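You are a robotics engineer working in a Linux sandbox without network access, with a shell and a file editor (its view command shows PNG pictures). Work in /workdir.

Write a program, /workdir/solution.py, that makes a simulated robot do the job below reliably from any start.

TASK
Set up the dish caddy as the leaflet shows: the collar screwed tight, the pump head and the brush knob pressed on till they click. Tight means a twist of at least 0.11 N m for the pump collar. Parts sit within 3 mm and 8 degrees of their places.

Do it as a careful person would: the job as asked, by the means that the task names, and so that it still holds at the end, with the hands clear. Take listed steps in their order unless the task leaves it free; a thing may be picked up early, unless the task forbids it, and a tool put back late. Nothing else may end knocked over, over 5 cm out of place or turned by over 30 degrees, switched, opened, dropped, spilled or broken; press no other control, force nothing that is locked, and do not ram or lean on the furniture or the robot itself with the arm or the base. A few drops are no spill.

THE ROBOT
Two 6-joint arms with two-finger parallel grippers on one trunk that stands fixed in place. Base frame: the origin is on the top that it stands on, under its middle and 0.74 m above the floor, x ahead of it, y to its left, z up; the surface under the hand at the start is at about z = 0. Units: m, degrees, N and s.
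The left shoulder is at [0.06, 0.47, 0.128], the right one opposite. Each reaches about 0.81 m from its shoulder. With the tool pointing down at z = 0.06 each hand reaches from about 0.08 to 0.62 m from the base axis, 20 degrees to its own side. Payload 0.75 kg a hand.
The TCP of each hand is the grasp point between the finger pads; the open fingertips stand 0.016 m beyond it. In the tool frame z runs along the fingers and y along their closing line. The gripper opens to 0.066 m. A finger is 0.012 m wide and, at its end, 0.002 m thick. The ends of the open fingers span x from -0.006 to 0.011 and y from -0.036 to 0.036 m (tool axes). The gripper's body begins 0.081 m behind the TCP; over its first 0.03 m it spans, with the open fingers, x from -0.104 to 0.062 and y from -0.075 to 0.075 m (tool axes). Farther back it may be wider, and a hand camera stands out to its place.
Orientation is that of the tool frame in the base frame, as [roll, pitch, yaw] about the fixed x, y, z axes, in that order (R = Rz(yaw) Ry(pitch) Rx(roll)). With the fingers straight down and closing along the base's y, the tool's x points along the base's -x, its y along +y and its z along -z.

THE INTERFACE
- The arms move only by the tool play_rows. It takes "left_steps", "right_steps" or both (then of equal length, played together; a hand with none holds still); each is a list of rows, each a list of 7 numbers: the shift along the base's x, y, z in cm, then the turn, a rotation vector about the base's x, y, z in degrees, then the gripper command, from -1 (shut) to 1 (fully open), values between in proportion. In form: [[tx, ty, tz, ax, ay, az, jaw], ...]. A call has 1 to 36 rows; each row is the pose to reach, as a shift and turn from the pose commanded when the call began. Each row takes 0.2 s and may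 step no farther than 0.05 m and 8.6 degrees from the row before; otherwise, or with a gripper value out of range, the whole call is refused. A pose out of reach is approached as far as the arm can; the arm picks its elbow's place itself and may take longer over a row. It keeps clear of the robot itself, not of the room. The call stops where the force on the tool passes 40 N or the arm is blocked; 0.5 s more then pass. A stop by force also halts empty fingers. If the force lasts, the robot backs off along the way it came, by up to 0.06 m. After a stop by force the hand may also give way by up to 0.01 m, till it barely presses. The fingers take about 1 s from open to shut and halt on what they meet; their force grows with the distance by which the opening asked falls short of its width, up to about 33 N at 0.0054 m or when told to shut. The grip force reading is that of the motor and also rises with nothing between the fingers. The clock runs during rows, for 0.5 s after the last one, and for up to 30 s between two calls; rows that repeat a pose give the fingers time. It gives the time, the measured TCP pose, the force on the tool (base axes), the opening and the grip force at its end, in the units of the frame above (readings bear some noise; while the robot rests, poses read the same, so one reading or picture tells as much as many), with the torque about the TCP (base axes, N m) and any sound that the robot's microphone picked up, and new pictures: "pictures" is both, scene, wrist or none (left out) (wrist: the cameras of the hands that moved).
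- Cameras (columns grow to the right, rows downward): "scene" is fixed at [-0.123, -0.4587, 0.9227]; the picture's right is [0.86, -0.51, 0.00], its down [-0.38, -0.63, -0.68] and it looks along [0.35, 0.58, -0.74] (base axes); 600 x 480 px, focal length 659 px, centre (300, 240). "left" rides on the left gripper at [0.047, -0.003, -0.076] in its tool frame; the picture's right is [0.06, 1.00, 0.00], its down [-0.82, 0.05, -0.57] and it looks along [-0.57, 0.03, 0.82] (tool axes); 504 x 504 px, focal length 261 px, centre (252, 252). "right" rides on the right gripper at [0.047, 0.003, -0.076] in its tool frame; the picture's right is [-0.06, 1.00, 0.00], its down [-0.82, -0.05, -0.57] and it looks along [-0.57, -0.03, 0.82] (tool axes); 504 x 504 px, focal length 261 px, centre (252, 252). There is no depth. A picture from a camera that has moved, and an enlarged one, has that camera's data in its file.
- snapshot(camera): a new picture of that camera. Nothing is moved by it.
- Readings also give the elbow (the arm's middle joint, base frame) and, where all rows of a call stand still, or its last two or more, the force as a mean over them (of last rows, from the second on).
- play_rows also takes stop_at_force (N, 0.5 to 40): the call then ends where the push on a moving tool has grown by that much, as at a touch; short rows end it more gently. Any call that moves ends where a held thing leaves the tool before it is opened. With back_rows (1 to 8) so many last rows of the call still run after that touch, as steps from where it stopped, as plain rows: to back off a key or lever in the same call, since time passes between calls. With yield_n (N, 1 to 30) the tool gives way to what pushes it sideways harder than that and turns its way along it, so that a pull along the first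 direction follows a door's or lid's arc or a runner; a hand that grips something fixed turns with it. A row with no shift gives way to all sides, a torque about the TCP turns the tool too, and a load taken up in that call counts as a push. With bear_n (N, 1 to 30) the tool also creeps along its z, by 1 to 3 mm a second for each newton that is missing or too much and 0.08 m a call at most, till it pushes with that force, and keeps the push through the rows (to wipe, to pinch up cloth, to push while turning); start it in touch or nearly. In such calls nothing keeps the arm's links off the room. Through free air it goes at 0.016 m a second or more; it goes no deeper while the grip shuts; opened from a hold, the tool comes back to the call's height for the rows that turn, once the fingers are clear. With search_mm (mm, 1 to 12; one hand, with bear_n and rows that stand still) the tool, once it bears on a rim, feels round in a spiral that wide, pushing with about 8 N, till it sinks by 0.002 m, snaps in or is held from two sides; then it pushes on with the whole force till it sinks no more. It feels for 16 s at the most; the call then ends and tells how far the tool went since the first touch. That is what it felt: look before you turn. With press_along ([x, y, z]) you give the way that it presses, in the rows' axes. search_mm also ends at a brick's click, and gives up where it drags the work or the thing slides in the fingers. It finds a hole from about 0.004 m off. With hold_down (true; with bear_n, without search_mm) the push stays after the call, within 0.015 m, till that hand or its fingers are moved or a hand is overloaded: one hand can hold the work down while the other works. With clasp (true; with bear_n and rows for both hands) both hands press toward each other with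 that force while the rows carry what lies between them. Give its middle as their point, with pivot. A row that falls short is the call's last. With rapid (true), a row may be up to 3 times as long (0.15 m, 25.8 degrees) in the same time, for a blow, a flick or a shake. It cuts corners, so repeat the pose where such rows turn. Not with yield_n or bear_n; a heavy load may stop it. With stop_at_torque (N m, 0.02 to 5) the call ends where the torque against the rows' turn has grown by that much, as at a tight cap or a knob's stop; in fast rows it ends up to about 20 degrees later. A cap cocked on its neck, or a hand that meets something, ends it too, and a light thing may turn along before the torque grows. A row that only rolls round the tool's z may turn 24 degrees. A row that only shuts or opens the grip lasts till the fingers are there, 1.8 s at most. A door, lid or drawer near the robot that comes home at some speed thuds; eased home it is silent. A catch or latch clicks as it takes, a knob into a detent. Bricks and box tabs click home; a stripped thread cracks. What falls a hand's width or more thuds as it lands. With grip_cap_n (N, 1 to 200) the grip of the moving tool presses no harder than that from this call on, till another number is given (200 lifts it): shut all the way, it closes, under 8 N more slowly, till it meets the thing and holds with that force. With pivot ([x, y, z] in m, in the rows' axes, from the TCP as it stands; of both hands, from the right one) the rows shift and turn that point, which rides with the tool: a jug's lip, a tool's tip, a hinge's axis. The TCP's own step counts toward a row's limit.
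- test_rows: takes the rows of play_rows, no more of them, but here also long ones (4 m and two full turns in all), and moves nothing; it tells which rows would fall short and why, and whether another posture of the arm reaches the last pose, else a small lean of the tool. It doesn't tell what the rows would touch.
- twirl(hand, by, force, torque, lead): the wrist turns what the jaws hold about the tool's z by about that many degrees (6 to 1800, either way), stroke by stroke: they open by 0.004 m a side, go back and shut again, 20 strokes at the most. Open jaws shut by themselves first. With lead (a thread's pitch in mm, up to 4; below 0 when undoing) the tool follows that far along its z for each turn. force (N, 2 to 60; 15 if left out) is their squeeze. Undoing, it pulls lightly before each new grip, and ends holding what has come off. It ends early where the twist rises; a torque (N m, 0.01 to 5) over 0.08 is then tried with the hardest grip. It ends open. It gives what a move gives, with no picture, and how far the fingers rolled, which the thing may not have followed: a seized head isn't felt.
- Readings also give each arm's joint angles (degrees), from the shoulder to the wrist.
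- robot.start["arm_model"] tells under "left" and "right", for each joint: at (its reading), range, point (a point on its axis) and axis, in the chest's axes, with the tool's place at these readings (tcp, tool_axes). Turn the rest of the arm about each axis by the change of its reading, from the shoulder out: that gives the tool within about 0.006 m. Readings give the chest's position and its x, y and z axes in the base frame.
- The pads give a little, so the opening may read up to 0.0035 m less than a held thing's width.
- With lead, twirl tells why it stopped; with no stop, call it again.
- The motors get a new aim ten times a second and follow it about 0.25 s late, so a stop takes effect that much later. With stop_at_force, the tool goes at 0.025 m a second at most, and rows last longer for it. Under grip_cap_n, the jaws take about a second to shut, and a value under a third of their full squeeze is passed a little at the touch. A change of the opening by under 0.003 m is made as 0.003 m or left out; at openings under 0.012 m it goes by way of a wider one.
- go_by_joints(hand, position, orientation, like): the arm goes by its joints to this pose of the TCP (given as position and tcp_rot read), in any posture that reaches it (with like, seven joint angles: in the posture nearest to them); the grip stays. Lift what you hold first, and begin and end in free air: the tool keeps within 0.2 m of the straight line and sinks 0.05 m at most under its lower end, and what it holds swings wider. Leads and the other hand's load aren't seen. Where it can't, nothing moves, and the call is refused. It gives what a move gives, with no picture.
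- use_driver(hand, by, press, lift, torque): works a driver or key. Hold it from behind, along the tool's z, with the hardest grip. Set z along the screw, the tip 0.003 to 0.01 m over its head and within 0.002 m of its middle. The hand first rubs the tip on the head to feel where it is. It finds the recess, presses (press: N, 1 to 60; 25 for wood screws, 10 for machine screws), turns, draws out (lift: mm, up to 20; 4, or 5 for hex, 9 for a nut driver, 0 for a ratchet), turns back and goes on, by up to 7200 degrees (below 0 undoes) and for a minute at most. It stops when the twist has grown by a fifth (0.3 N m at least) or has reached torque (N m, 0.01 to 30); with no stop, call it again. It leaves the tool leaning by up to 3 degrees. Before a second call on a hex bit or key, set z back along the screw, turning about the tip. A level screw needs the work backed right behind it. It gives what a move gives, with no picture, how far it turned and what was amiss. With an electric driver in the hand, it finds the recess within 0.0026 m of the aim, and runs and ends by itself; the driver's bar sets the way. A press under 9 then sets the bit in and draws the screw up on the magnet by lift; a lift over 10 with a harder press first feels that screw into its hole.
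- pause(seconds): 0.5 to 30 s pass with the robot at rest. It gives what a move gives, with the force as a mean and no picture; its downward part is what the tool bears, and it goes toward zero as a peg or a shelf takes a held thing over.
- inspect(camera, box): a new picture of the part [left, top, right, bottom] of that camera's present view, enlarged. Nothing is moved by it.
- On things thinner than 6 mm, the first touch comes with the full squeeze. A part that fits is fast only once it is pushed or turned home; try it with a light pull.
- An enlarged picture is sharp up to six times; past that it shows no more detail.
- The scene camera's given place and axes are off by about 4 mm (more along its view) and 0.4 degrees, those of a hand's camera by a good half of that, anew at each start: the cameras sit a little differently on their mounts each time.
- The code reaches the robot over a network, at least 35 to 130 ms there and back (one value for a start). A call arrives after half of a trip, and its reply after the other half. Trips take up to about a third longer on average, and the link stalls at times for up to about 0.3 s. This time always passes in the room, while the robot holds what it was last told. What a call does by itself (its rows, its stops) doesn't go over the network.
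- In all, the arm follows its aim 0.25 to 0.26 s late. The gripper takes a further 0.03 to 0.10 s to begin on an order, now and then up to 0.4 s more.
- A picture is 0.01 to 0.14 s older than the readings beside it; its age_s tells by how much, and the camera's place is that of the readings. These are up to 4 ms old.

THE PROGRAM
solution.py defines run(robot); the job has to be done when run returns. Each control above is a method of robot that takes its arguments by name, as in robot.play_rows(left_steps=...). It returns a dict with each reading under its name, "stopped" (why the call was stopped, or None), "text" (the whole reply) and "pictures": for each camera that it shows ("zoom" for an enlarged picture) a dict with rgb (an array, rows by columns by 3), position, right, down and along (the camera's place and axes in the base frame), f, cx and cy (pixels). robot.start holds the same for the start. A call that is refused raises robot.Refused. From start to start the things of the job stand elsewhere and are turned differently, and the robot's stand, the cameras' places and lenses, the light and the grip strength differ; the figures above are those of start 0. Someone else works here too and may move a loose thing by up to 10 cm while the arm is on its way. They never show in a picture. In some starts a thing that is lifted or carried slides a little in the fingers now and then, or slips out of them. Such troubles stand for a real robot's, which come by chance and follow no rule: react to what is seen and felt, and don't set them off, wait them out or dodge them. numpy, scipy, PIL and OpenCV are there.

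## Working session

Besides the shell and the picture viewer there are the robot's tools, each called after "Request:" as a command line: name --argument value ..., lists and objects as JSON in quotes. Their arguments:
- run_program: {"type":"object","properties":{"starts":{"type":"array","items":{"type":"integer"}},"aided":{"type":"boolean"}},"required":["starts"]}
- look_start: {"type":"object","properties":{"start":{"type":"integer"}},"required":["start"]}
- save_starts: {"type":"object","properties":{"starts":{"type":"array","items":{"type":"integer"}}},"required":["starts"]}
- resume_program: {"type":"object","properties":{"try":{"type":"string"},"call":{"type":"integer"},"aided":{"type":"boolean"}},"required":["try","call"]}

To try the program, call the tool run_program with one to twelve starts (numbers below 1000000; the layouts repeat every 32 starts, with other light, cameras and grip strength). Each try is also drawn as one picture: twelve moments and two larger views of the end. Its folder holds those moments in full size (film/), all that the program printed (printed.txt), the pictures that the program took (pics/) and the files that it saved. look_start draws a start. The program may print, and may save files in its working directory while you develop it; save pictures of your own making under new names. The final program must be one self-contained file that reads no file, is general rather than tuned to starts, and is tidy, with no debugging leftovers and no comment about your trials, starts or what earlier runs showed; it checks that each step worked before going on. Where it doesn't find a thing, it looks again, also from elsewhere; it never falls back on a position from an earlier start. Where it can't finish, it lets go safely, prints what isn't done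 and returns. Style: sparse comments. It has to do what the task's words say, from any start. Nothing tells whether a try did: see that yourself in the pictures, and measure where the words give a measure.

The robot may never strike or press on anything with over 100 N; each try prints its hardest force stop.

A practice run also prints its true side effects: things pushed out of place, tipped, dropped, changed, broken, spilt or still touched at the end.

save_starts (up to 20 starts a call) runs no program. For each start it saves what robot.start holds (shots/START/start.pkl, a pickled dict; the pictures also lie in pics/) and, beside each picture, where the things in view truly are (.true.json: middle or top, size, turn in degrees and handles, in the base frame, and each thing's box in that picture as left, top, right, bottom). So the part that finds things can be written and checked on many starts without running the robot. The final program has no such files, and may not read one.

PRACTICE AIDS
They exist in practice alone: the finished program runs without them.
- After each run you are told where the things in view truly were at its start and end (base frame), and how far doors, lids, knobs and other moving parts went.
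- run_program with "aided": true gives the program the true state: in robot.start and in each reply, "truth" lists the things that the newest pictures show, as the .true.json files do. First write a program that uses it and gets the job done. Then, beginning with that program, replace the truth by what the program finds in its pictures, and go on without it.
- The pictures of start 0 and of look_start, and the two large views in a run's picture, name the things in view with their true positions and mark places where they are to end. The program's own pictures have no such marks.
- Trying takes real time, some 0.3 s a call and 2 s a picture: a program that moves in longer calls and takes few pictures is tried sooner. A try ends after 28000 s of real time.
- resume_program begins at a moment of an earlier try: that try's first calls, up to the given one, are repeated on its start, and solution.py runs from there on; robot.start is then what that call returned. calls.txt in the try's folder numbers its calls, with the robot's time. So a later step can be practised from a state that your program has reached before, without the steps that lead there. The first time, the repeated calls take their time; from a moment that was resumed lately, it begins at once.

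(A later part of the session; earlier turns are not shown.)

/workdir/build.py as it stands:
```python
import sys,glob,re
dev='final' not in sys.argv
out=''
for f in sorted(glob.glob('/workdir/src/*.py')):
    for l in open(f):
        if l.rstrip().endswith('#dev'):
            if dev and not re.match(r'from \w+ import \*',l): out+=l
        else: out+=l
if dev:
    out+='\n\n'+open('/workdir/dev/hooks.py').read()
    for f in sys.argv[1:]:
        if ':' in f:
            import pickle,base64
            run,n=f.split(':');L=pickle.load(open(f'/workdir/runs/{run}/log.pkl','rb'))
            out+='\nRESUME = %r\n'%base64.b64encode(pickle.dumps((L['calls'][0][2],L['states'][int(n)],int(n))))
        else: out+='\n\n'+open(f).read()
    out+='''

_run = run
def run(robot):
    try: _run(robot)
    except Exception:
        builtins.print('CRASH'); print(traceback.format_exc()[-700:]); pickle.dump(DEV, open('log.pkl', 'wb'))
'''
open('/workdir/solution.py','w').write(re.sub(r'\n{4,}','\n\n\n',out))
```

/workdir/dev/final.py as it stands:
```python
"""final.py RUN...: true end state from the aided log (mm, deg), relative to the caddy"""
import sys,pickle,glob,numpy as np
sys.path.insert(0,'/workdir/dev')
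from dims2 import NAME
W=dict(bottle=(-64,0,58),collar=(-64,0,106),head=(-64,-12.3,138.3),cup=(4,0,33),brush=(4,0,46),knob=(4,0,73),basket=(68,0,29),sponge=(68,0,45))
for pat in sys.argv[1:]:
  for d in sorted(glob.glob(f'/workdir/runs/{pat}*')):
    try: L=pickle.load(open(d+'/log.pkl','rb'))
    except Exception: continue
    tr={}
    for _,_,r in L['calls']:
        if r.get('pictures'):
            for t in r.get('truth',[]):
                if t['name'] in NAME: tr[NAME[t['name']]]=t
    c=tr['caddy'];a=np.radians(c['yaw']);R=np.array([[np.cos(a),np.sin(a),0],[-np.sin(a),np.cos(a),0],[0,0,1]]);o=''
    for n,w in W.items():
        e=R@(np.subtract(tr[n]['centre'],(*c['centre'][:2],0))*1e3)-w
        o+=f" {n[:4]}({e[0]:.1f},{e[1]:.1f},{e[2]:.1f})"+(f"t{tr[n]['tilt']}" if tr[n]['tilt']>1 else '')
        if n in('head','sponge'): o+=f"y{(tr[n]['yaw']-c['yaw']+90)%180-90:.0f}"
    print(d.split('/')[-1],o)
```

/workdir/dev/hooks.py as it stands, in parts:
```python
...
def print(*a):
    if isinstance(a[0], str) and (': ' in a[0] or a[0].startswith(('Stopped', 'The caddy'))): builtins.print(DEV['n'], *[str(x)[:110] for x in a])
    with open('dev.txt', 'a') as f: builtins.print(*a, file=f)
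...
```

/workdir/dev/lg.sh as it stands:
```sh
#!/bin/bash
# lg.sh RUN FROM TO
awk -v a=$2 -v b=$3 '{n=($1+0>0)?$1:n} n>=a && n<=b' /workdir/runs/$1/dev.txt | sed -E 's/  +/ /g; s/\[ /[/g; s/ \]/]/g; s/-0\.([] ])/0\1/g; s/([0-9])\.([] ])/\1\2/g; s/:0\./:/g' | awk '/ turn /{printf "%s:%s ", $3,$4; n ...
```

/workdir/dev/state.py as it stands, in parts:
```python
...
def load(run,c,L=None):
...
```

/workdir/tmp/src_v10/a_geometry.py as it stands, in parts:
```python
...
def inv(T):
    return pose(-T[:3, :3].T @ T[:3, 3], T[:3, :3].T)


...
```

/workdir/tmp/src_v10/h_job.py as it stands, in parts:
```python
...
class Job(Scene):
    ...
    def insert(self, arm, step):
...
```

Request:
run_program --starts '[290,293,297,299,303,310]' --aided true

```text
start 290: the program ran to its end; ended at 868 s after 432 calls; force stops 0; side effects: none; picture: runs/042_start290/film.png
truly, at the start (base frame, m): stoneware caddy middle [0.377, 0.212, 0.017], turned -77.0 degrees; amber soap bottle middle [0.256, 0.088, 0.052], turned -86.0 degrees; soap pump middle [0.345, 0.384, 0.068], turned -107.0 degrees; drip cup middle [0.125, 0.257, 0.013], turned -50.0 degrees; pot brush middle [0.321, -0.021, 0.023], turned 126.0 degrees; sponge basket middle [0.177, 0.139, 0.023], turned -29.0 degrees; dry orange sponge middle [0.413, 0.041, 0.036], turned 137.0 degrees; pump collar middle [0.373, 0.499, 0.008], turned -93.0 degrees; pump head middle [0.275, 0.179, 0.009], turned 168.0 degrees; brush knob middle [0.34, 0.067, 0.014], turned 47.0 degrees; burr ring middle [0.405, -0.365, 0.012], turned -90.0 degrees; shaft bridge middle [0.325, -0.37, 0.008], turned -90.0 degrees; mill crank middle [0.255, -0.377, 0.019], turned -90.0 degrees; wooden pump holder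 middle [0.345, 0.384, 0.023], turned -107.0 degrees; mill case middle [0.365, -0.24, 0.037], turned -90.0 degrees; coffee mill leaflet middle [0.614, -0.24, 0.133], turned -90.0 degrees
truly, at the end (base frame, m): stoneware caddy middle [0.378, 0.212, 0.017], turned -77.0 degrees; amber soap bottle middle [0.364, 0.274, 0.058], turned -77.0 degrees; soap pump middle [0.364, 0.273, 0.079], turned -129.0 degrees; drip cup middle [0.379, 0.208, 0.033], turned -23.0 degrees; pot brush middle [0.379, 0.208, 0.046], turned 29.0 degrees; sponge basket middle [0.394, 0.145, 0.029], turned 103.0 degrees; dry orange sponge middle [0.394, 0.145, 0.045], turned -77.0 degrees; pump collar middle [0.364, 0.274, 0.106], turned -105.0 degrees; pump head middle [0.352, 0.271, 0.138], turned -77.0 degrees; brush knob middle [0.379, 0.208, 0.073], turned -162.0 degrees; wooden pump holder middle [0.346, 0.384, 0.023], turned -107.0 degrees; mill crank middle [0.255, -0.377, 0.019], turned -90.0 degrees; shaft bridge middle [0.325, -0.37, 0.008], turned -90.0 degrees; burr ring middle [0.405, -0.365, 0.012], turned -90.0 degrees; mill case middle [0.365, -0.24, 0.037], turned -90.0 degrees; dish caddy leaflet middle [0.566, 0.299, 0.133], turned -90.0 degrees
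432 The caddy is set up.

start 293: the program ran to its end; ended at 936 s after 441 calls; force stops 0; side effects: none; picture: runs/042_start293/film.png
truly, at the start (base frame, m): stoneware caddy middle [0.275, 0.252, 0.017], turned -89.0 degrees; amber soap bottle middle [0.195, 0.083, 0.052], turned -136.0 degrees; soap pump middle [0.331, 0.405, 0.068], turned -124.0 degrees; drip cup middle [0.154, 0.28, 0.013], turned -129.0 degrees; pot brush middle [0.288, -0.066, 0.023], turned 90.0 degrees; sponge basket middle [0.407, 0.125, 0.023], turned -164.0 degrees; dry orange sponge middle [0.305, 0.094, 0.036], turned 68.0 degrees; pump collar middle [0.415, 0.253, 0.008], turned 44.0 degrees; pump head middle [0.188, -0.001, 0.009], turned -118.0 degrees; brush knob middle [0.096, 0.174, 0.014], turned 21.0 degrees; burr ring middle [0.355, -0.365, 0.012], turned -90.0 degrees; wooden pump holder middle [0.331, 0.405, 0.023], turned -124.0 degrees; shaft bridge middle [0.275, -0.37, 0.008], turned -90.0 degrees; mill crank middle [0.205, -0.377, 0.019], turned -90.0 degrees; mill case middle [0.315, -0.24, 0.037], turned -90.0 degrees; coffee mill leaflet middle [0.564, -0.24, 0.133], turned -90.0 degrees
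truly, at the end (base frame, m): stoneware caddy middle [0.275, 0.251, 0.017], turned -90.0 degrees; amber soap bottle middle [0.276, 0.315, 0.058], turned -180.0 degrees; soap pump middle [0.275, 0.315, 0.079], turned -136.0 degrees; drip cup middle [0.275, 0.247, 0.033], turned -69.0 degrees; pot brush middle [0.275, 0.246, 0.046], turned -36.0 degrees; sponge basket middle [0.277, 0.183, 0.029], turned -90.0 degrees; dry orange sponge middle [0.276, 0.182, 0.045], turned 90.0 degrees; pump collar middle [0.276, 0.315, 0.106], turned 141.0 degrees; pump head middle [0.263, 0.314, 0.138], turned -88.0 degrees; brush knob middle [0.275, 0.246, 0.073], turned 60.0 degrees; wooden pump holder middle [0.332, 0.405, 0.023], turned -124.0 degrees; burr ring middle [0.355, -0.365, 0.012], turned -90.0 degrees; shaft bridge middle [0.275, -0.37, 0.008], turned -90.0 degrees; mill crank middle [0.205, -0.377, 0.019], turned -90.0 degrees; mill case middle [0.315, -0.24, 0.037], turned -90.0 degrees; coarse strainer middle [0.25, 0.72, 0.019], turned -90.0 degrees
441 The caddy is set up.

start 297: the program ran to its end; ended at 913 s after 461 calls; force stops 0; side effects: none; picture: runs/042_start297/film.png
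truly, at the start (base frame, m): stoneware caddy middle [0.293, 0.155, 0.017], turned -90.0 degrees; amber soap bottle middle [0.375, 0.352, 0.052], turned 108.0 degrees; soap pump middle [0.179, 0.348, 0.068], turned -75.0 degrees; drip cup middle [0.083, 0.149, 0.013], turned 176.0 degrees; pot brush middle [0.388, 0.159, 0.023], turned -132.0 degrees; sponge basket middle [0.178, -0.078, 0.023], turned -97.0 degrees; dry orange sponge middle [0.148, 0.05, 0.036], turned 78.0 degrees; pump collar middle [0.181, 0.137, 0.008], turned -170.0 degrees; pump head middle [0.297, 0.294, 0.009], turned 59.0 degrees; brush knob middle [0.215, -0.017, 0.014], turned -92.0 degrees; burr ring middle [0.355, -0.415, 0.012], turned -90.0 degrees; mill case middle [0.315, -0.29, 0.037], turned -90.0 degrees; coffee mill leaflet middle [0.564, -0.29, 0.133], turned -90.0 degrees; wooden pump holder middle [0.18, 0.348, 0.023], turned -75.0 degrees; coarse strainer middle [0.25, 0.67, 0.019], turned -90.0 degrees; grounds drawer middle [0.195, -0.292, 0.018], turned 0.0 degrees
truly, at the end (base frame, m): stoneware caddy middle [0.293, 0.155, 0.017], turned -90.0 degrees; amber soap bottle middle [0.294, 0.218, 0.058], turned 90.0 degrees; soap pump middle [0.294, 0.219, 0.079], turned -51.0 degrees; drip cup middle [0.293, 0.151, 0.033], turned 178.0 degrees; pot brush middle [0.292, 0.15, 0.046], turned 178.0 degrees; sponge basket middle [0.293, 0.087, 0.029], turned -90.0 degrees; dry orange sponge middle [0.292, 0.087, 0.045], turned 90.0 degrees; pump collar middle [0.294, 0.218, 0.106], turned -155.0 degrees; pump head middle [0.281, 0.219, 0.138], turned -90.0 degrees; brush knob middle [0.292, 0.15, 0.073], turned -177.0 degrees; burr ring middle [0.355, -0.415, 0.012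], turned -90.0 degrees; shaft bridge middle [0.275, -0.42, 0.008], turned -90.0 degrees; mill case middle [0.315, -0.29, 0.037], turned -90.0 degrees; wooden pump holder middle [0.179, 0.346, 0.023], turned -76.0 degrees; coarse strainer middle [0.25, 0.67, 0.019], turned -90.0 degrees; grounds drawer middle [0.195, -0.292, 0.018], turned 0.0 degrees
461 The caddy is set up.

start 299: the program ran to its end; ended at 932 s after 457 calls; force stops 0; side effects: none; picture: runs/042_start299/film.png
truly, at the start (base frame, m): stoneware caddy middle [0.346, 0.226, 0.017], turned -94.0 degrees; amber soap bottle middle [0.442, 0.427, 0.052], turned -27.0 degrees; soap pump middle [0.326, 0.398, 0.068], turned -104.0 degrees; drip cup middle [0.243, 0.312, 0.013], turned 96.0 degrees; pot brush middle [0.256, 0.071, 0.023], turned 39.0 degrees; sponge basket middle [0.398, 0.005, 0.023], turned 51.0 degrees; dry orange sponge middle [0.448, 0.174, 0.036], turned 167.0 degrees; pump collar middle [0.321, 0.53, 0.008], turned -59.0 degrees; pump head middle [0.17, 0.057, 0.009], turned -148.0 degrees; brush knob middle [0.203, -0.021, 0.014], turned 17.0 degrees; burr ring middle [0.405, -0.365, 0.012], turned -90.0 degrees; shaft bridge middle [0.325, -0.37, 0.008], turned -90.0 degrees; mill crank middle [0.255, -0.377, 0.019], turned -90.0 degrees; wooden pump holder middle [0.326, 0.398, 0.023], turned -104.0 degrees; mill case middle [0.365, -0.24, 0.037], turned -90.0 degrees; dish caddy leaflet middle [0.595, 0.283, 0.133], turned -91.0 degrees
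truly, at the end (base frame, m): stoneware caddy middle [0.347, 0.225, 0.017], turned -94.0 degrees; amber soap bottle middle [0.351, 0.289, 0.058], turned 86.0 degrees; soap pump middle [0.352, 0.289, 0.079], turned -124.0 degrees; drip cup middle [0.347, 0.221, 0.033], turned -175.0 degrees; pot brush middle [0.347, 0.22, 0.046], turned 34.0 degrees; sponge basket middle [0.342, 0.157, 0.029], turned 86.0 degrees; dry orange sponge middle [0.341, 0.157, 0.045], turned 86.0 degrees; pump collar middle [0.351, 0.289, 0.106], turned -28.0 degrees; pump head middle [0.339, 0.29, 0.138], turned -94.0 degrees; brush knob middle [0.347, 0.22, 0.073], turned -92.0 degrees; wooden pump holder middle [0.328, 0.398, 0.023], turned -104.0 degrees; mill crank middle [0.255, -0.377, 0.019], turned -90.0 degrees; shaft bridge middle [0.325, -0.37, 0.008], turned -90.0 degrees; burr ring middle [0.405, -0.365, 0.012], turned -90.0 degrees; mill case middle [0.365, -0.24, 0.037], turned -90.0 degrees; grounds drawer middle [0.245, -0.242, 0.018], turned 0.0 degrees
457 The caddy is set up.

start 303: the program ran to its end; ended at 893 s after 435 calls; force stops 0; side effects: none; picture: runs/042_start303/film.png
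truly, at the start (base frame, m): stoneware caddy middle [0.294, 0.225, 0.017], turned -88.0 degrees; amber soap bottle middle [0.341, 0.378, 0.052], turned -142.0 degrees; soap pump middle [0.262, 0.401, 0.068], turned -93.0 degrees; drip cup middle [0.04, 0.112, 0.013], turned 101.0 degrees; pot brush middle [0.27, 0.002, 0.023], turned 141.0 degrees; sponge basket middle [0.411, 0.14, 0.023], turned -85.0 degrees; dry orange sponge middle [0.177, 0.149, 0.036], turned 75.0 degrees; pump collar middle [0.15, 0.373, 0.008], turned -6.0 degrees; pump head middle [0.25, 0.078, 0.009], turned 27.0 degrees; brush knob middle [0.396, -0.021, 0.014], turned -43.0 degrees; burr ring middle [0.355, -0.365, 0.012], turned -90.0 degrees; shaft bridge middle [0.275, -0.37, 0.008], turned -90.0 degrees; mill crank middle [0.205, -0.377, 0.019], turned -90.0 degrees; mill case middle [0.315, -0.24, 0.037], turned -90.0 degrees; coffee mill leaflet middle [0.564, -0.24, 0.133], turned -90.0 degrees; wooden pump holder middle [0.262, 0.401, 0.023], turned -93.0 degrees
truly, at the end (base frame, m): stoneware caddy middle [0.294, 0.225, 0.017], turned -88.0 degrees; amber soap bottle middle [0.292, 0.288, 0.058], turned -178.0 degrees; soap pump middle [0.292, 0.288, 0.079], turned -119.0 degrees; drip cup middle [0.293, 0.221, 0.033], turned 44.0 degrees; pot brush middle [0.291, 0.22, 0.046], turned 43.0 degrees; sponge basket middle [0.296, 0.157, 0.029], turned 92.0 degrees; dry orange sponge middle [0.295, 0.156, 0.045], turned 92.0 degrees; pump collar middle [0.292, 0.288, 0.106], turned 24.0 degrees; pump head middle [0.28, 0.287, 0.138], turned -88.0 degrees; brush knob middle [0.291, 0.22, 0.073], turned -172.0 degrees; wooden pump holder middle [0.262, 0.401, 0.023],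 turned -93.0 degrees; burr ring middle [0.355, -0.365, 0.012], turned -90.0 degrees; shaft bridge middle [0.275, -0.37, 0.008], turned -90.0 degrees; mill crank middle [0.205, -0.377, 0.019], turned -90.0 degrees; mill case middle [0.315, -0.24, 0.037], turned -90.0 degrees; coarse strainer middle [0.25, 0.72, 0.019], turned -90.0 degrees
435 The caddy is set up.

start 310: the program ran to its end; ended at 865 s after 443 calls; force stops 0; side effects: none; picture: runs/042_start310/film.png
truly, at the start (base frame, m): stoneware caddy middle [0.377, 0.15, 0.017], turned -94.0 degrees; amber soap bottle middle [0.253, 0.228, 0.052], turned 20.0 degrees; soap pump middle [0.276, 0.309, 0.068], turned -126.0 degrees; drip cup middle [0.186, 0.077, 0.013], turned 117.0 degrees; pot brush middle [0.128, 0.211, 0.023], turned -142.0 degrees; sponge basket middle [0.275, 0.059, 0.023], turned 171.0 degrees; dry orange sponge middle [0.185, -0.029, 0.036], turned 65.0 degrees; pump collar middle [0.208, 0.363, 0.008], turned 77.0 degrees; pump head middle [0.393, 0.321, 0.009], turned -87.0 degrees; brush knob middle [0.331, -0.06, 0.014], turned -129.0 degrees; burr ring middle [0.355, -0.415, 0.012], turned -90.0 degrees; shaft bridge middle [0.275, -0.42, 0.008], turned -90.0 degrees; mill case middle [0.315, -0.29, 0.037], turned -90.0 degrees; mill crank middle [0.205, -0.427, 0.019], turned -90.0 degrees; coffee mill leaflet middle [0.564, -0.29, 0.133], turned -90.0 degrees; wooden pump holder middle [0.276, 0.309, 0.023], turned -126.0 degrees
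truly, at the end (base frame, m): stoneware caddy middle [0.378, 0.149, 0.017], turned -94.0 degrees; amber soap bottle middle [0.383, 0.212, 0.058], turned -4.0 degrees; soap pump middle [0.383, 0.212, 0.079], turned -131.0 degrees; drip cup middle [0.378, 0.145, 0.033], turned 64.0 degrees; pot brush middle [0.379, 0.146, 0.046], turned -119.0 degrees; sponge basket middle [0.373, 0.081, 0.029], turned -94.0 degrees; dry orange sponge middle [0.371, 0.082, 0.045], turned 85.0 degrees; pump collar middle [0.383, 0.212, 0.106], turned 59.0 degrees; pump head middle [0.37, 0.213, 0.138], turned -94.0 degrees; brush knob middle [0.379, 0.146, 0.073], turned 6.0 degrees; burr ring middle [0.355, -0.415, 0.012], turned -90.0 degrees; shaft bridge middle [0.275, -0.42, 0.008], turned -90.0 degrees; mill case middle [0.315, -0.29, 0.037], turned -90.0 degrees; wooden pump holder middle [0.277, 0.308, 0.023], turned -126.0 degrees; coarse strainer middle [0.25, 0.67, 0.019], turned -90.0 degrees; coffee mill leaflet middle [0.564, -0.29, 0.133], turned -90.0 degrees
443 The caddy is set up.
```

```bash
cd /workdir && python3 build.py final && cmp solution.py tmp/final_v10.py && echo "final restored"; python3 dev/final.py 042; grep -c SHIFTED runs/042*/dev.txt; grep -h "misfit" runs/042_start303/dev.txt | grep -E "brush|knob"; grep -h "misfit" runs/042_start310/dev.txt | grep -E "sponge"
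```

```text
final restored
042_start290  bott(0.4,0.3,0.0) coll(0.4,0.3,0.0) head(0.7,0.2,-0.3)y0 cup(0.1,0.1,0.0) brus(0.1,0.1,0.0) knob(0.1,0.1,0.0) bask(0.9,0.5,0.0) spon(0.9,0.5,0.0)y0
042_start293  bott(0.0,1.0,0.0) coll(0.0,1.0,0.0) head(1.0,0.3,-0.3)y2 cup(0.0,-0.0,0.0) brus(1.0,-0.0,0.0) knob(1.0,-0.0,0.0) bask(0.0,2.0,0.0) spon(1.0,1.0,0.0)y0
042_start297  bott(1.0,1.0,0.0) coll(1.0,1.0,0.0) head(0.0,0.3,-0.3)t2y0 cup(0.0,-0.0,0.0) brus(1.0,-1.0,0.0) knob(1.0,-1.0,0.0) bask(0.0,-0.0,0.0) spon(0.0,-1.0,0.0)y0
042_start299  bott(-0.1,-0.5,0.0) coll(-0.1,-0.5,0.0) head(-0.3,-0.2,-0.3)y0 cup(-0.0,0.3,0.0) brus(1.0,0.3,0.0) knob(1.0,0.3,0.0) bask(0.2,-0.2,0.0) spon(0.3,-1.2,0.0)y0
042_start303  bott(1.0,0.2,0.0) coll(1.0,0.2,0.0) head(1.5,0.5,-0.3)y0 cup(-0.0,-1.1,0.0) brus(0.9,-3.2,0.0) knob(0.9,-3.2,0.0) bask(0.0,-0.4,0.0) spon(1.0,-1.4,0.0)y0
042_start310  bott(0.8,0.6,0.0) coll(0.8,0.6,0.0) head(0.7,-0.1,-0.3)y0 cup(-0.0,0.3,0.0) brus(-1.1,1.2,0.0) knob(-1.1,1.2,0.0) bask(0.2,-0.2,0.0) spon(-0.7,-2.3,0.0)y-1
runs/042_start290/dev.txt:12
runs/042_start293/dev.txt:12
runs/042_start297/dev.txt:12
runs/042_start299/dev.txt:12
runs/042_start303/dev.txt:12
runs/042_start310/dev.txt:11
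307 misfit brush 97 true 118
321 misfit brush 18 true 44
354 misfit knob 17 true 44
434 misfit knob 53 true 110
438 misfit sponge 39 true 80
```

```bash
cd /workdir && cat > dev/t42.py <<'EOF'
import pickle,sys,numpy as np
sys.path.insert(0,'/workdir')
np.set_printoptions(precision=1,suppress=True)
run=sys.argv[1]; a,b=int(sys.argv[2]),int(sys.argv[3])
L=pickle.load(open(f'/workdir/runs/{run}/log.pkl','rb'))
for k in L['looks']:
    if not a<=k['n']<=b: continue
    tr=k['truth']; th=k['things']
    if 'caddy' not in tr: continue
    y=np.radians(tr['caddy']['yaw']); R=np.array([[np.cos(y),np.sin(y)],[-np.sin(y),np.cos(y)]])
    o=f"{k['n']} {k['held']} "
    for n,x in (('cup',4),('brush',4),('knob',4),('sponge',68)):
        if n in tr:
            t=R@(np.array(tr[n]['centre'][:2])-tr['caddy']['centre'][:2])*1e3-(x,0)
            e=(np.linalg.inv(th['caddy'])@th[n])[:2,3]*1e3-(x,0)
            if np.hypot(*t)<10: o+=f"{n} t{t} e{e} m{k['marks'].get(n,0):.2f} | "
    print(o)
EOF
python3 dev/t42.py 042_start303 345 440 | cut -c1-220; sh dev/lg.sh 042_start303 350 362 170 2>/dev/null || (cd dev && sh lg.sh 042_start303 350 362 170)
```

```text
347 knob cup t[ 1.  -0.2] e[0.3 0.2] m0.90 | brush t[ 1.  -0.2] e[-0.3  0.4] m0.57 | knob t[ 1.  -0.2] e[0.3 0.4] m0.78 | 
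350 knob cup t[ 1.  -0.2] e[0.3 0.2] m0.89 | brush t[ 1.  -0.2] e[0.2 0.2] m0.60 | knob t[ 1.  -0.2] e[0.3 0.2] m0.78 | 
354 None cup t[ 1.  -0.2] e[0.3 0.2] m0.83 | brush t[1.  0.8] e[0.3 0.1] m0.59 | knob t[1.  0.8] e[0.5 0.3] m0.74 | 
356 None cup t[ 1.  -0.2] e[0.3 0.2] m0.00 | brush t[1.  0.8] e[0.4 0.3] m0.00 | knob t[1.  0.8] e[0.5 0.2] m0.00 | 
364 None cup t[ 1.  -0.2] e[ 0.5 -0. ] m0.80 | brush t[1.  0.8] e[0.6 0.1] m0.81 | knob t[1.  0.8] e[0.7 0.3] m0.64 | 
371 basket cup t[ 1.  -0.2] e[ 0.5 -0. ] m0.00 | brush t[1.  0.8] e[0.6 0.1] m0.00 | knob t[1.  0.8] e[0.7 0.3] m0.00 | 
375 basket cup t[-0.  -1.1] e[ 0.5 -0. ] m0.22 | brush t[ 0.8 -5.2] e[0.6 0.1] m0.29 | knob t[ 0.8 -7.2] e[0.7 0.3] m0.20 | 
384 basket cup t[-0.  -1.1] e[ 0.1 -0.7] m0.73 | brush t[ 0.9 -3.2] e[ 0.4 -1.4] m0.64 | knob t[ 0.9 -3.2] e[ 0.5 -2.4] m0.55 | 
388 basket cup t[-0.  -1.1] e[ 0.2 -0.7] m0.69 | brush t[ 0.9 -3.2] e[ 0.4 -1.9] m0.76 | knob t[ 0.9 -3.2] e[ 0.7 -2.6] m0.60 | 
395 basket cup t[-0.  -1.1] e[-0.  -0.7] m0.59 | brush t[ 0.9 -3.2] e[ 0.  -1.7] m0.64 | knob t[ 0.9 -3.2] e[ 0.3 -2.7] m0.75 | 
399 None cup t[-0.  -1.1] e[ 0.1 -0.9] m0.67 | brush t[ 0.9 -3.2] e[ 0.4 -2. ] m0.79 | knob t[ 0.9 -3.2] e[ 0.8 -2.8] m0.69 | 
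401 None cup t[-0.  -1.1] e[ 0.1 -0.9] m0.00 | brush t[ 0.9 -3.2] e[ 0.4 -2. ] m0.00 | knob t[ 0.9 -3.2] e[ 0.8 -2.8] m0.00 | 
401 None cup t[-0.  -1.1] e[ 0.1 -0.9] m0.00 | brush t[ 0.9 -3.2] e[ 0.4 -2. ] m0.00 | knob t[ 0.9 -3.2] e[ 0.8 -2.8] m0.00 | 
403 None cup t[-0.  -1.1] e[ 0.1 -0.9] m0.00 | brush t[ 0.9 -3.2] e[ 0.4 -2. ] m0.00 | knob t[ 0.9 -3.2] e[ 0.8 -2.8] m0.00 | 
409 sponge cup t[-0.  -1.1] e[ 0.1 -0.9] m0.00 | brush t[ 0.9 -3.2] e[ 0.4 -2. ] m0.00 | knob t[ 0.9 -3.2] e[ 0.8 -2.8] m0.00 | 
412 sponge cup t[-0.  -1.1] e[ 0.2 -0.1] m0.59 | brush t[ 0.9 -3.2] e[ 0.3 -1. ] m0.81 | knob t[ 0.9 -3.2] e[ 0.7 -1.7] m0.81 | sponge t[-0.  -1.4] e[-0.1  0.7] m0.82 | 
414 sponge cup t[-0.  -1.1] e[0.3 0.1] m0.64 | brush t[ 0.9 -3.2] e[ 0.4 -0.9] m0.81 | knob t[ 0.9 -3.2] e[ 0.7 -1.6] m0.83 | sponge t[-1.  -0.3] e[-0.7  0.6] m0.81 | 
422 sponge cup t[-0.  -1.1] e[0.2 0.6] m0.67 | brush t[ 0.9 -3.2] e[ 0.3 -0.6] m0.83 | knob t[ 0.9 -3.2] e[ 0.8 -1.2] m0.68 | sponge t[ 0.  -0.4] e[-0.3  2.1] m0.77 | 
424 sponge cup t[-0.  -1.1] e[0.4 0.7] m0.53 | brush t[ 0.9 -3.2] e[ 0.4 -0.3] m0.86 | knob t[ 0.9 -3.2] e[ 0.9 -0.9] m0.68 | sponge t[-0.  -1.4] e[0.4 0.7] m0.69 | 
428 None cup t[-0.  -1.1] e[0.3 0.3] m0.50 | brush t[ 0.9 -3.2] e[ 0.4 -0.3] m0.83 | knob t[ 0.9 -3.2] e[ 0.7 -0.8] m0.81 | sponge t[ 1.  -1.4] e[0.3 0.5] m0.87 | 
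430 None cup t[-0.  -1.1] e[ 0.3 -0.8] m0.77 | brush t[ 0.9 -3.2] e[ 0.5 -1.7] m0.73 | knob t[ 0.9 -3.2] e[ 0.7 -2.3] m0.88 | sponge t[ 1.  -1.4] e[ 0.8 -0.9] m0.94 | 
432 None cup t[-0.  -1.1] e[-0.  -0.6] m0.75 | brush t[ 0.9 -3.2] e[ 0.2 -1.5] m0.67 | knob t[ 0.9 -3.2] e[ 0.2 -2.2] m0.74 | sponge t[ 1.  -1.4] e[ 1.  -0.8] m0.77 | 
434 None cup t[-0.  -1.1] e[ 0.  -0.5] m0.74 | brush t[ 0.9 -3.2] e[ 0.4 -0.2] m0.38 | knob t[ 0.9 -3.2] e[ 0.4 -1.7] m0.96 | sponge t[ 1.  -1.4] e[ 0.8 -1. ] m0.88 | 
350 look caddy:78 cup:89 knob:78 collar:66 basket:82 brush:60 sponge:94 bottle:77 [-0.2 0 0.4 0.2 -0.1 0] held err [0.5 0.6 0.6] tilt 0.7/1
350 offer 0.5 [0 -0.1 -0.4]
352 opened 65.5 aside 0.6
354 look caddy:91 cup:83 head:53 knob:74 collar:65 basket:84 brush:59 sponge:81 bottle:67 [0 -0.1 0.1 0.1 0 0] 
354 sits? knob 74 79 4 [0 0.2 0.1 0 0 0]
354 misfit knob 17 true 44
354 SHIFTED basket 80.8
354 plan basket [1.2 270 90 12]
356 look caddy:85 basket:12 [-0.2 0.1 -0.9 0 0 0] 
356 maybe basket 0 22 [395.7 177.1]
356 maybe basket 0 18 [411.6 234.7]
356 maybe basket 0 13 [394.6 212.2]
362 maybe basket 0 73 [412.8 143.5]
362 maybe basket 0 66 [412.6 143.4]
362 maybe basket 0 53 [413.2 143.7]
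362 maybe basket 0 37 [412 163.4]
362 maybe basket 0 38 [410.8 164]
362 maybe basket 1 37 [387.1 177.2]
362 maybe basket 1 36 [390.9 153.1]
362 maybe basket 1 38 [427.3 149.5]
362 maybe basket 1 28 [430.9 200.1]
362 maybe basket 1 26 [336.9 178.3]
362 maybe basket 2 58 [413.1 137.7]
362 maybe basket 2 53 [413.8 138.7]
362 maybe basket 2 46 [320.9 191.9]
362 maybe basket 2 37 [302.5 118.4]
362 maybe basket 2 32 [414.1 154]
362 maybe basket 3 80 [412.7 143.6]
362 maybe basket 3 72 [413.8 143.5]
362 maybe basket 3 63 [412.7 142.5]
362 maybe basket 3 46 [302.4 162.4]
362 maybe basket 3 35 [297.7 179.5]
362 found basket 73 [412.8 143.5]
362 plan basket [0.9 90 90 -6]
```

```bash
cd /workdir; for d in runs/036_start* runs/042_start*; do r=$(basename $d); echo "$r: $(grep 'misfit sponge' $d/dev.txt | awk '{printf "%s:%s/%s ",$1,$4,$6}')"; done; python3 dev/t42.py 036_start231 405 462 | sed 's/cup t.*| sponge/sponge/' | grep sponge\ t | cut -c1-150;  python3 dev/t42.py 036_start236 405 479 | sed 's/cup t.*| sponge/sponge/' | grep sponge\ t | cut -c1-150
```

```text
036_start205: 429:14/29 
036_start221: 365:34/27 
036_start222: 364:42/53 
036_start223: 383:26/73 
036_start225: 386:17/33 
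036_start227: 356:27/29 
036_start231: 424:48/39 440:71/9 458:26/44 
036_start234: 430:13/33 
036_start236: 413:70/28 433:84/27 457:84/21 
036_start237: 424:18/29 
036_start238: 364:28/63 
036_start244: 379:22/33 
042_start290: 427:16/34 
042_start293: 436:21/47 
042_start297: 456:36/33 
042_start299: 452:35/42 
042_start303: 430:38/57 
042_start310: 438:39/80 
405 sponge sponge t[0.6 1.6] e[0.3 1.1] m0.76 | 
413 sponge sponge t[-0.3  1.2] e[-0.5  2. ] m0.80 | 
418 sponge sponge t[-0.6 -1. ] e[0.1 0.5] m0.76 | 
422 None sponge t[-0.6 -1. ] e[-0.4  0.4] m0.75 | 
424 None sponge t[-0.6 -1. ] e[-0.9 -1.4] m0.77 | 
426 None sponge t[-0.6 -1. ] e[-1.2 -1.1] m0.78 | 
432 sponge sponge t[-0.6 -1. ] e[-1.3 -1.1] m0.75 | 
434 sponge sponge t[0.  0.3] e[0.2 0.1] m0.77 | 
438 None sponge t[0.  0.3] e[ 0.  -0.2] m0.73 | 
440 None sponge t[0.  0.3] e[-0.  -0.1] m0.43 | 
442 None sponge t[0.  0.3] e[-2.2 -0. ] m0.54 | 
449 sponge sponge t[-0.3  1.2] e[-1.3  1. ] m0.81 | 
452 sponge sponge t[0.  0.3] e[-0.4  0.1] m0.79 | 
456 None sponge t[ 1.3 -0.3] e[ 0.5 -0.7] m0.58 | 
458 None sponge t[ 1.3 -0.3] e[ 0.8 -1.4] m0.66 | 
460 None sponge t[ 1.3 -0.3] e[ 0.5 -0.6] m0.61 | 
462 None sponge t[ 1.3 -0.3] e[ 0.5 -0.6] m0.66 | 
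405 sponge sponge t[0.7 0.4] e[ 1.  -0.2] m0.72 | 
407 sponge sponge t[0.7 0.4] e[ 0.1 -0.4] m0.80 | 
411 None sponge t[0.7 0.4] e[0.2 0.1] m0.74 | 
413 None sponge t[0.7 0.4] e[ 0.1 -0.2] m0.72 | 
415 None sponge t[0.7 0.4] e[-1.8 -0.1] m0.51 | 
422 sponge sponge t[-1.4 -0.3] e[-2.4 -0.5] m0.78 | 
427 sponge sponge t[-0.4 -0.4] e[-0.3 -0.5] m0.81 | 
431 None sponge t[ 0.6 -0.6] e[-0.2 -0.1] m0.69 | 
433 None sponge t[ 0.6 -0.6] e[-0.  -0.6] m0.58 | 
435 None sponge t[ 0.6 -0.6] e[-2.  -0.6] m0.54 | 
441 sponge sponge t[-1.4 -0.3] e[-2.7 -0.2] m0.77 | 
446 sponge sponge t[-0.3  0.6] e[-0.9  0.4] m0.74 | 
451 sponge sponge t[-0.3  0.6] e[-0.5  0.6] m0.77 | 
455 None sponge t[-0.3  0.6] e[-0.3  0.3] m0.82 | 
457 None sponge t[-0.3  0.6] e[-0.2  0.2] m0.61 | 
459 None sponge t[-0.3  0.6] e[-2.2 -0.1] m0.46 | 
465 sponge sponge t[-1.3  0.7] e[-1.8  0.1] m0.77 | 
469 sponge sponge t[0.7 0.4] e[ 0.8 -0.1] m0.74 | 
473 None sponge t[1.7 0.3] e[0.5 0.1] m0.83 | 
475 None sponge t[1.7 0.3] e[ 1.1 -0.5] m0.76 | 
477 None sponge t[1.7 0.3] e[ 1.1 -0.5] m0.74 | 
```

```bash
cd /workdir/dev && cat crop.py | head -30; python3 crop.py 036_start236 sponge 413 433 457 415
```

```text
"""crop.py RUN name n...: overlay cropped round a thing"""
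import sys;sys.path.insert(0,'/workdir/dev')
from draw import *
run,name=sys.argv[1:3];L=pickle.load(open(f'/workdir/runs/{run}/log.pkl','rb'));ims=[]
for n in map(int,sys.argv[3:]):
    lk=min(L['looks'],key=lambda l:abs(l['n']-n));v,th=view_of(run,L,lk);t=th[name]
    p=v.pixels(apply(t.world(),t.shape.skin));c=(p.min(0)+p.max(0))/2;h=int(np.ptp(p,axis=0).max()*.65)+5
    im=cv2.getRectSubPix(overlay(v,th,4),(8*h,8*h),tuple(map(float,c*4)));im=cv2.resize(im,(480,480),interpolation=cv2.INTER_AREA)
    cv2.putText(im,str(lk['n']),(5,30),0,1,(0,0,255),2);ims.append(im)
mont(ims,'/workdir/tmp/m.png',min(len(ims),3),1)
```

View /workdir/tmp/m.png

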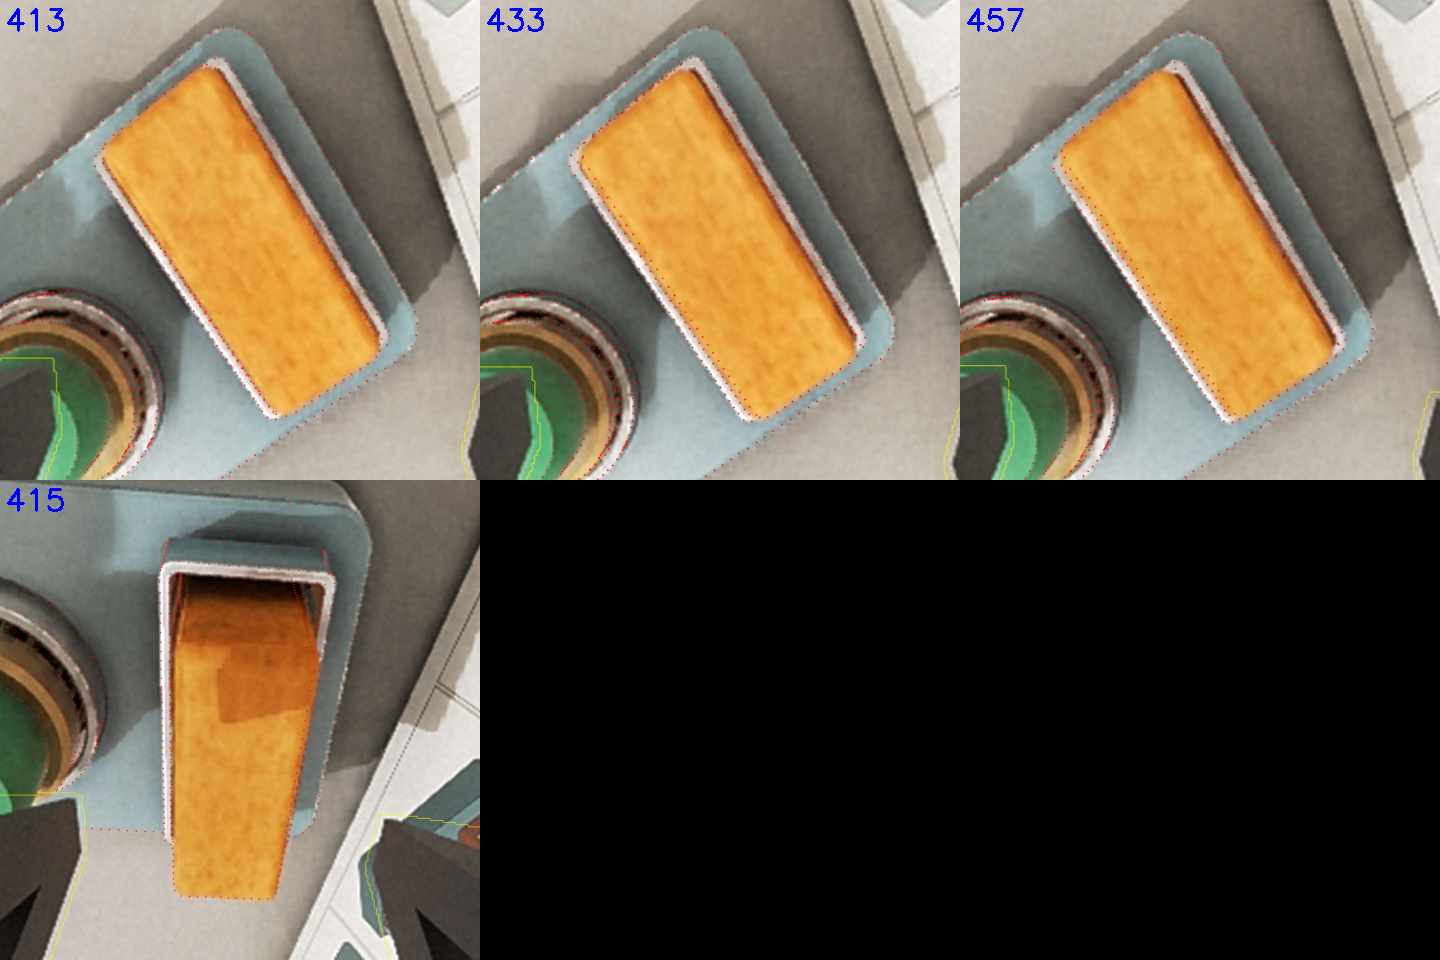

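```bash
cd /workdir && cmp solution.py tmp/final_v10.py && echo same && wc -l solution.py && ls runs | tail -20
```

```text
same
2093 solution.py
038_start277
039_start274
040_start274
041_start274
041_start278
041_start279
041_start280
041_start281
041_start282
041_start283
041_start284
041_start285
041_start286
041_start287
042_start290
042_start293
042_start297
042_start299
042_start303
042_start310
```

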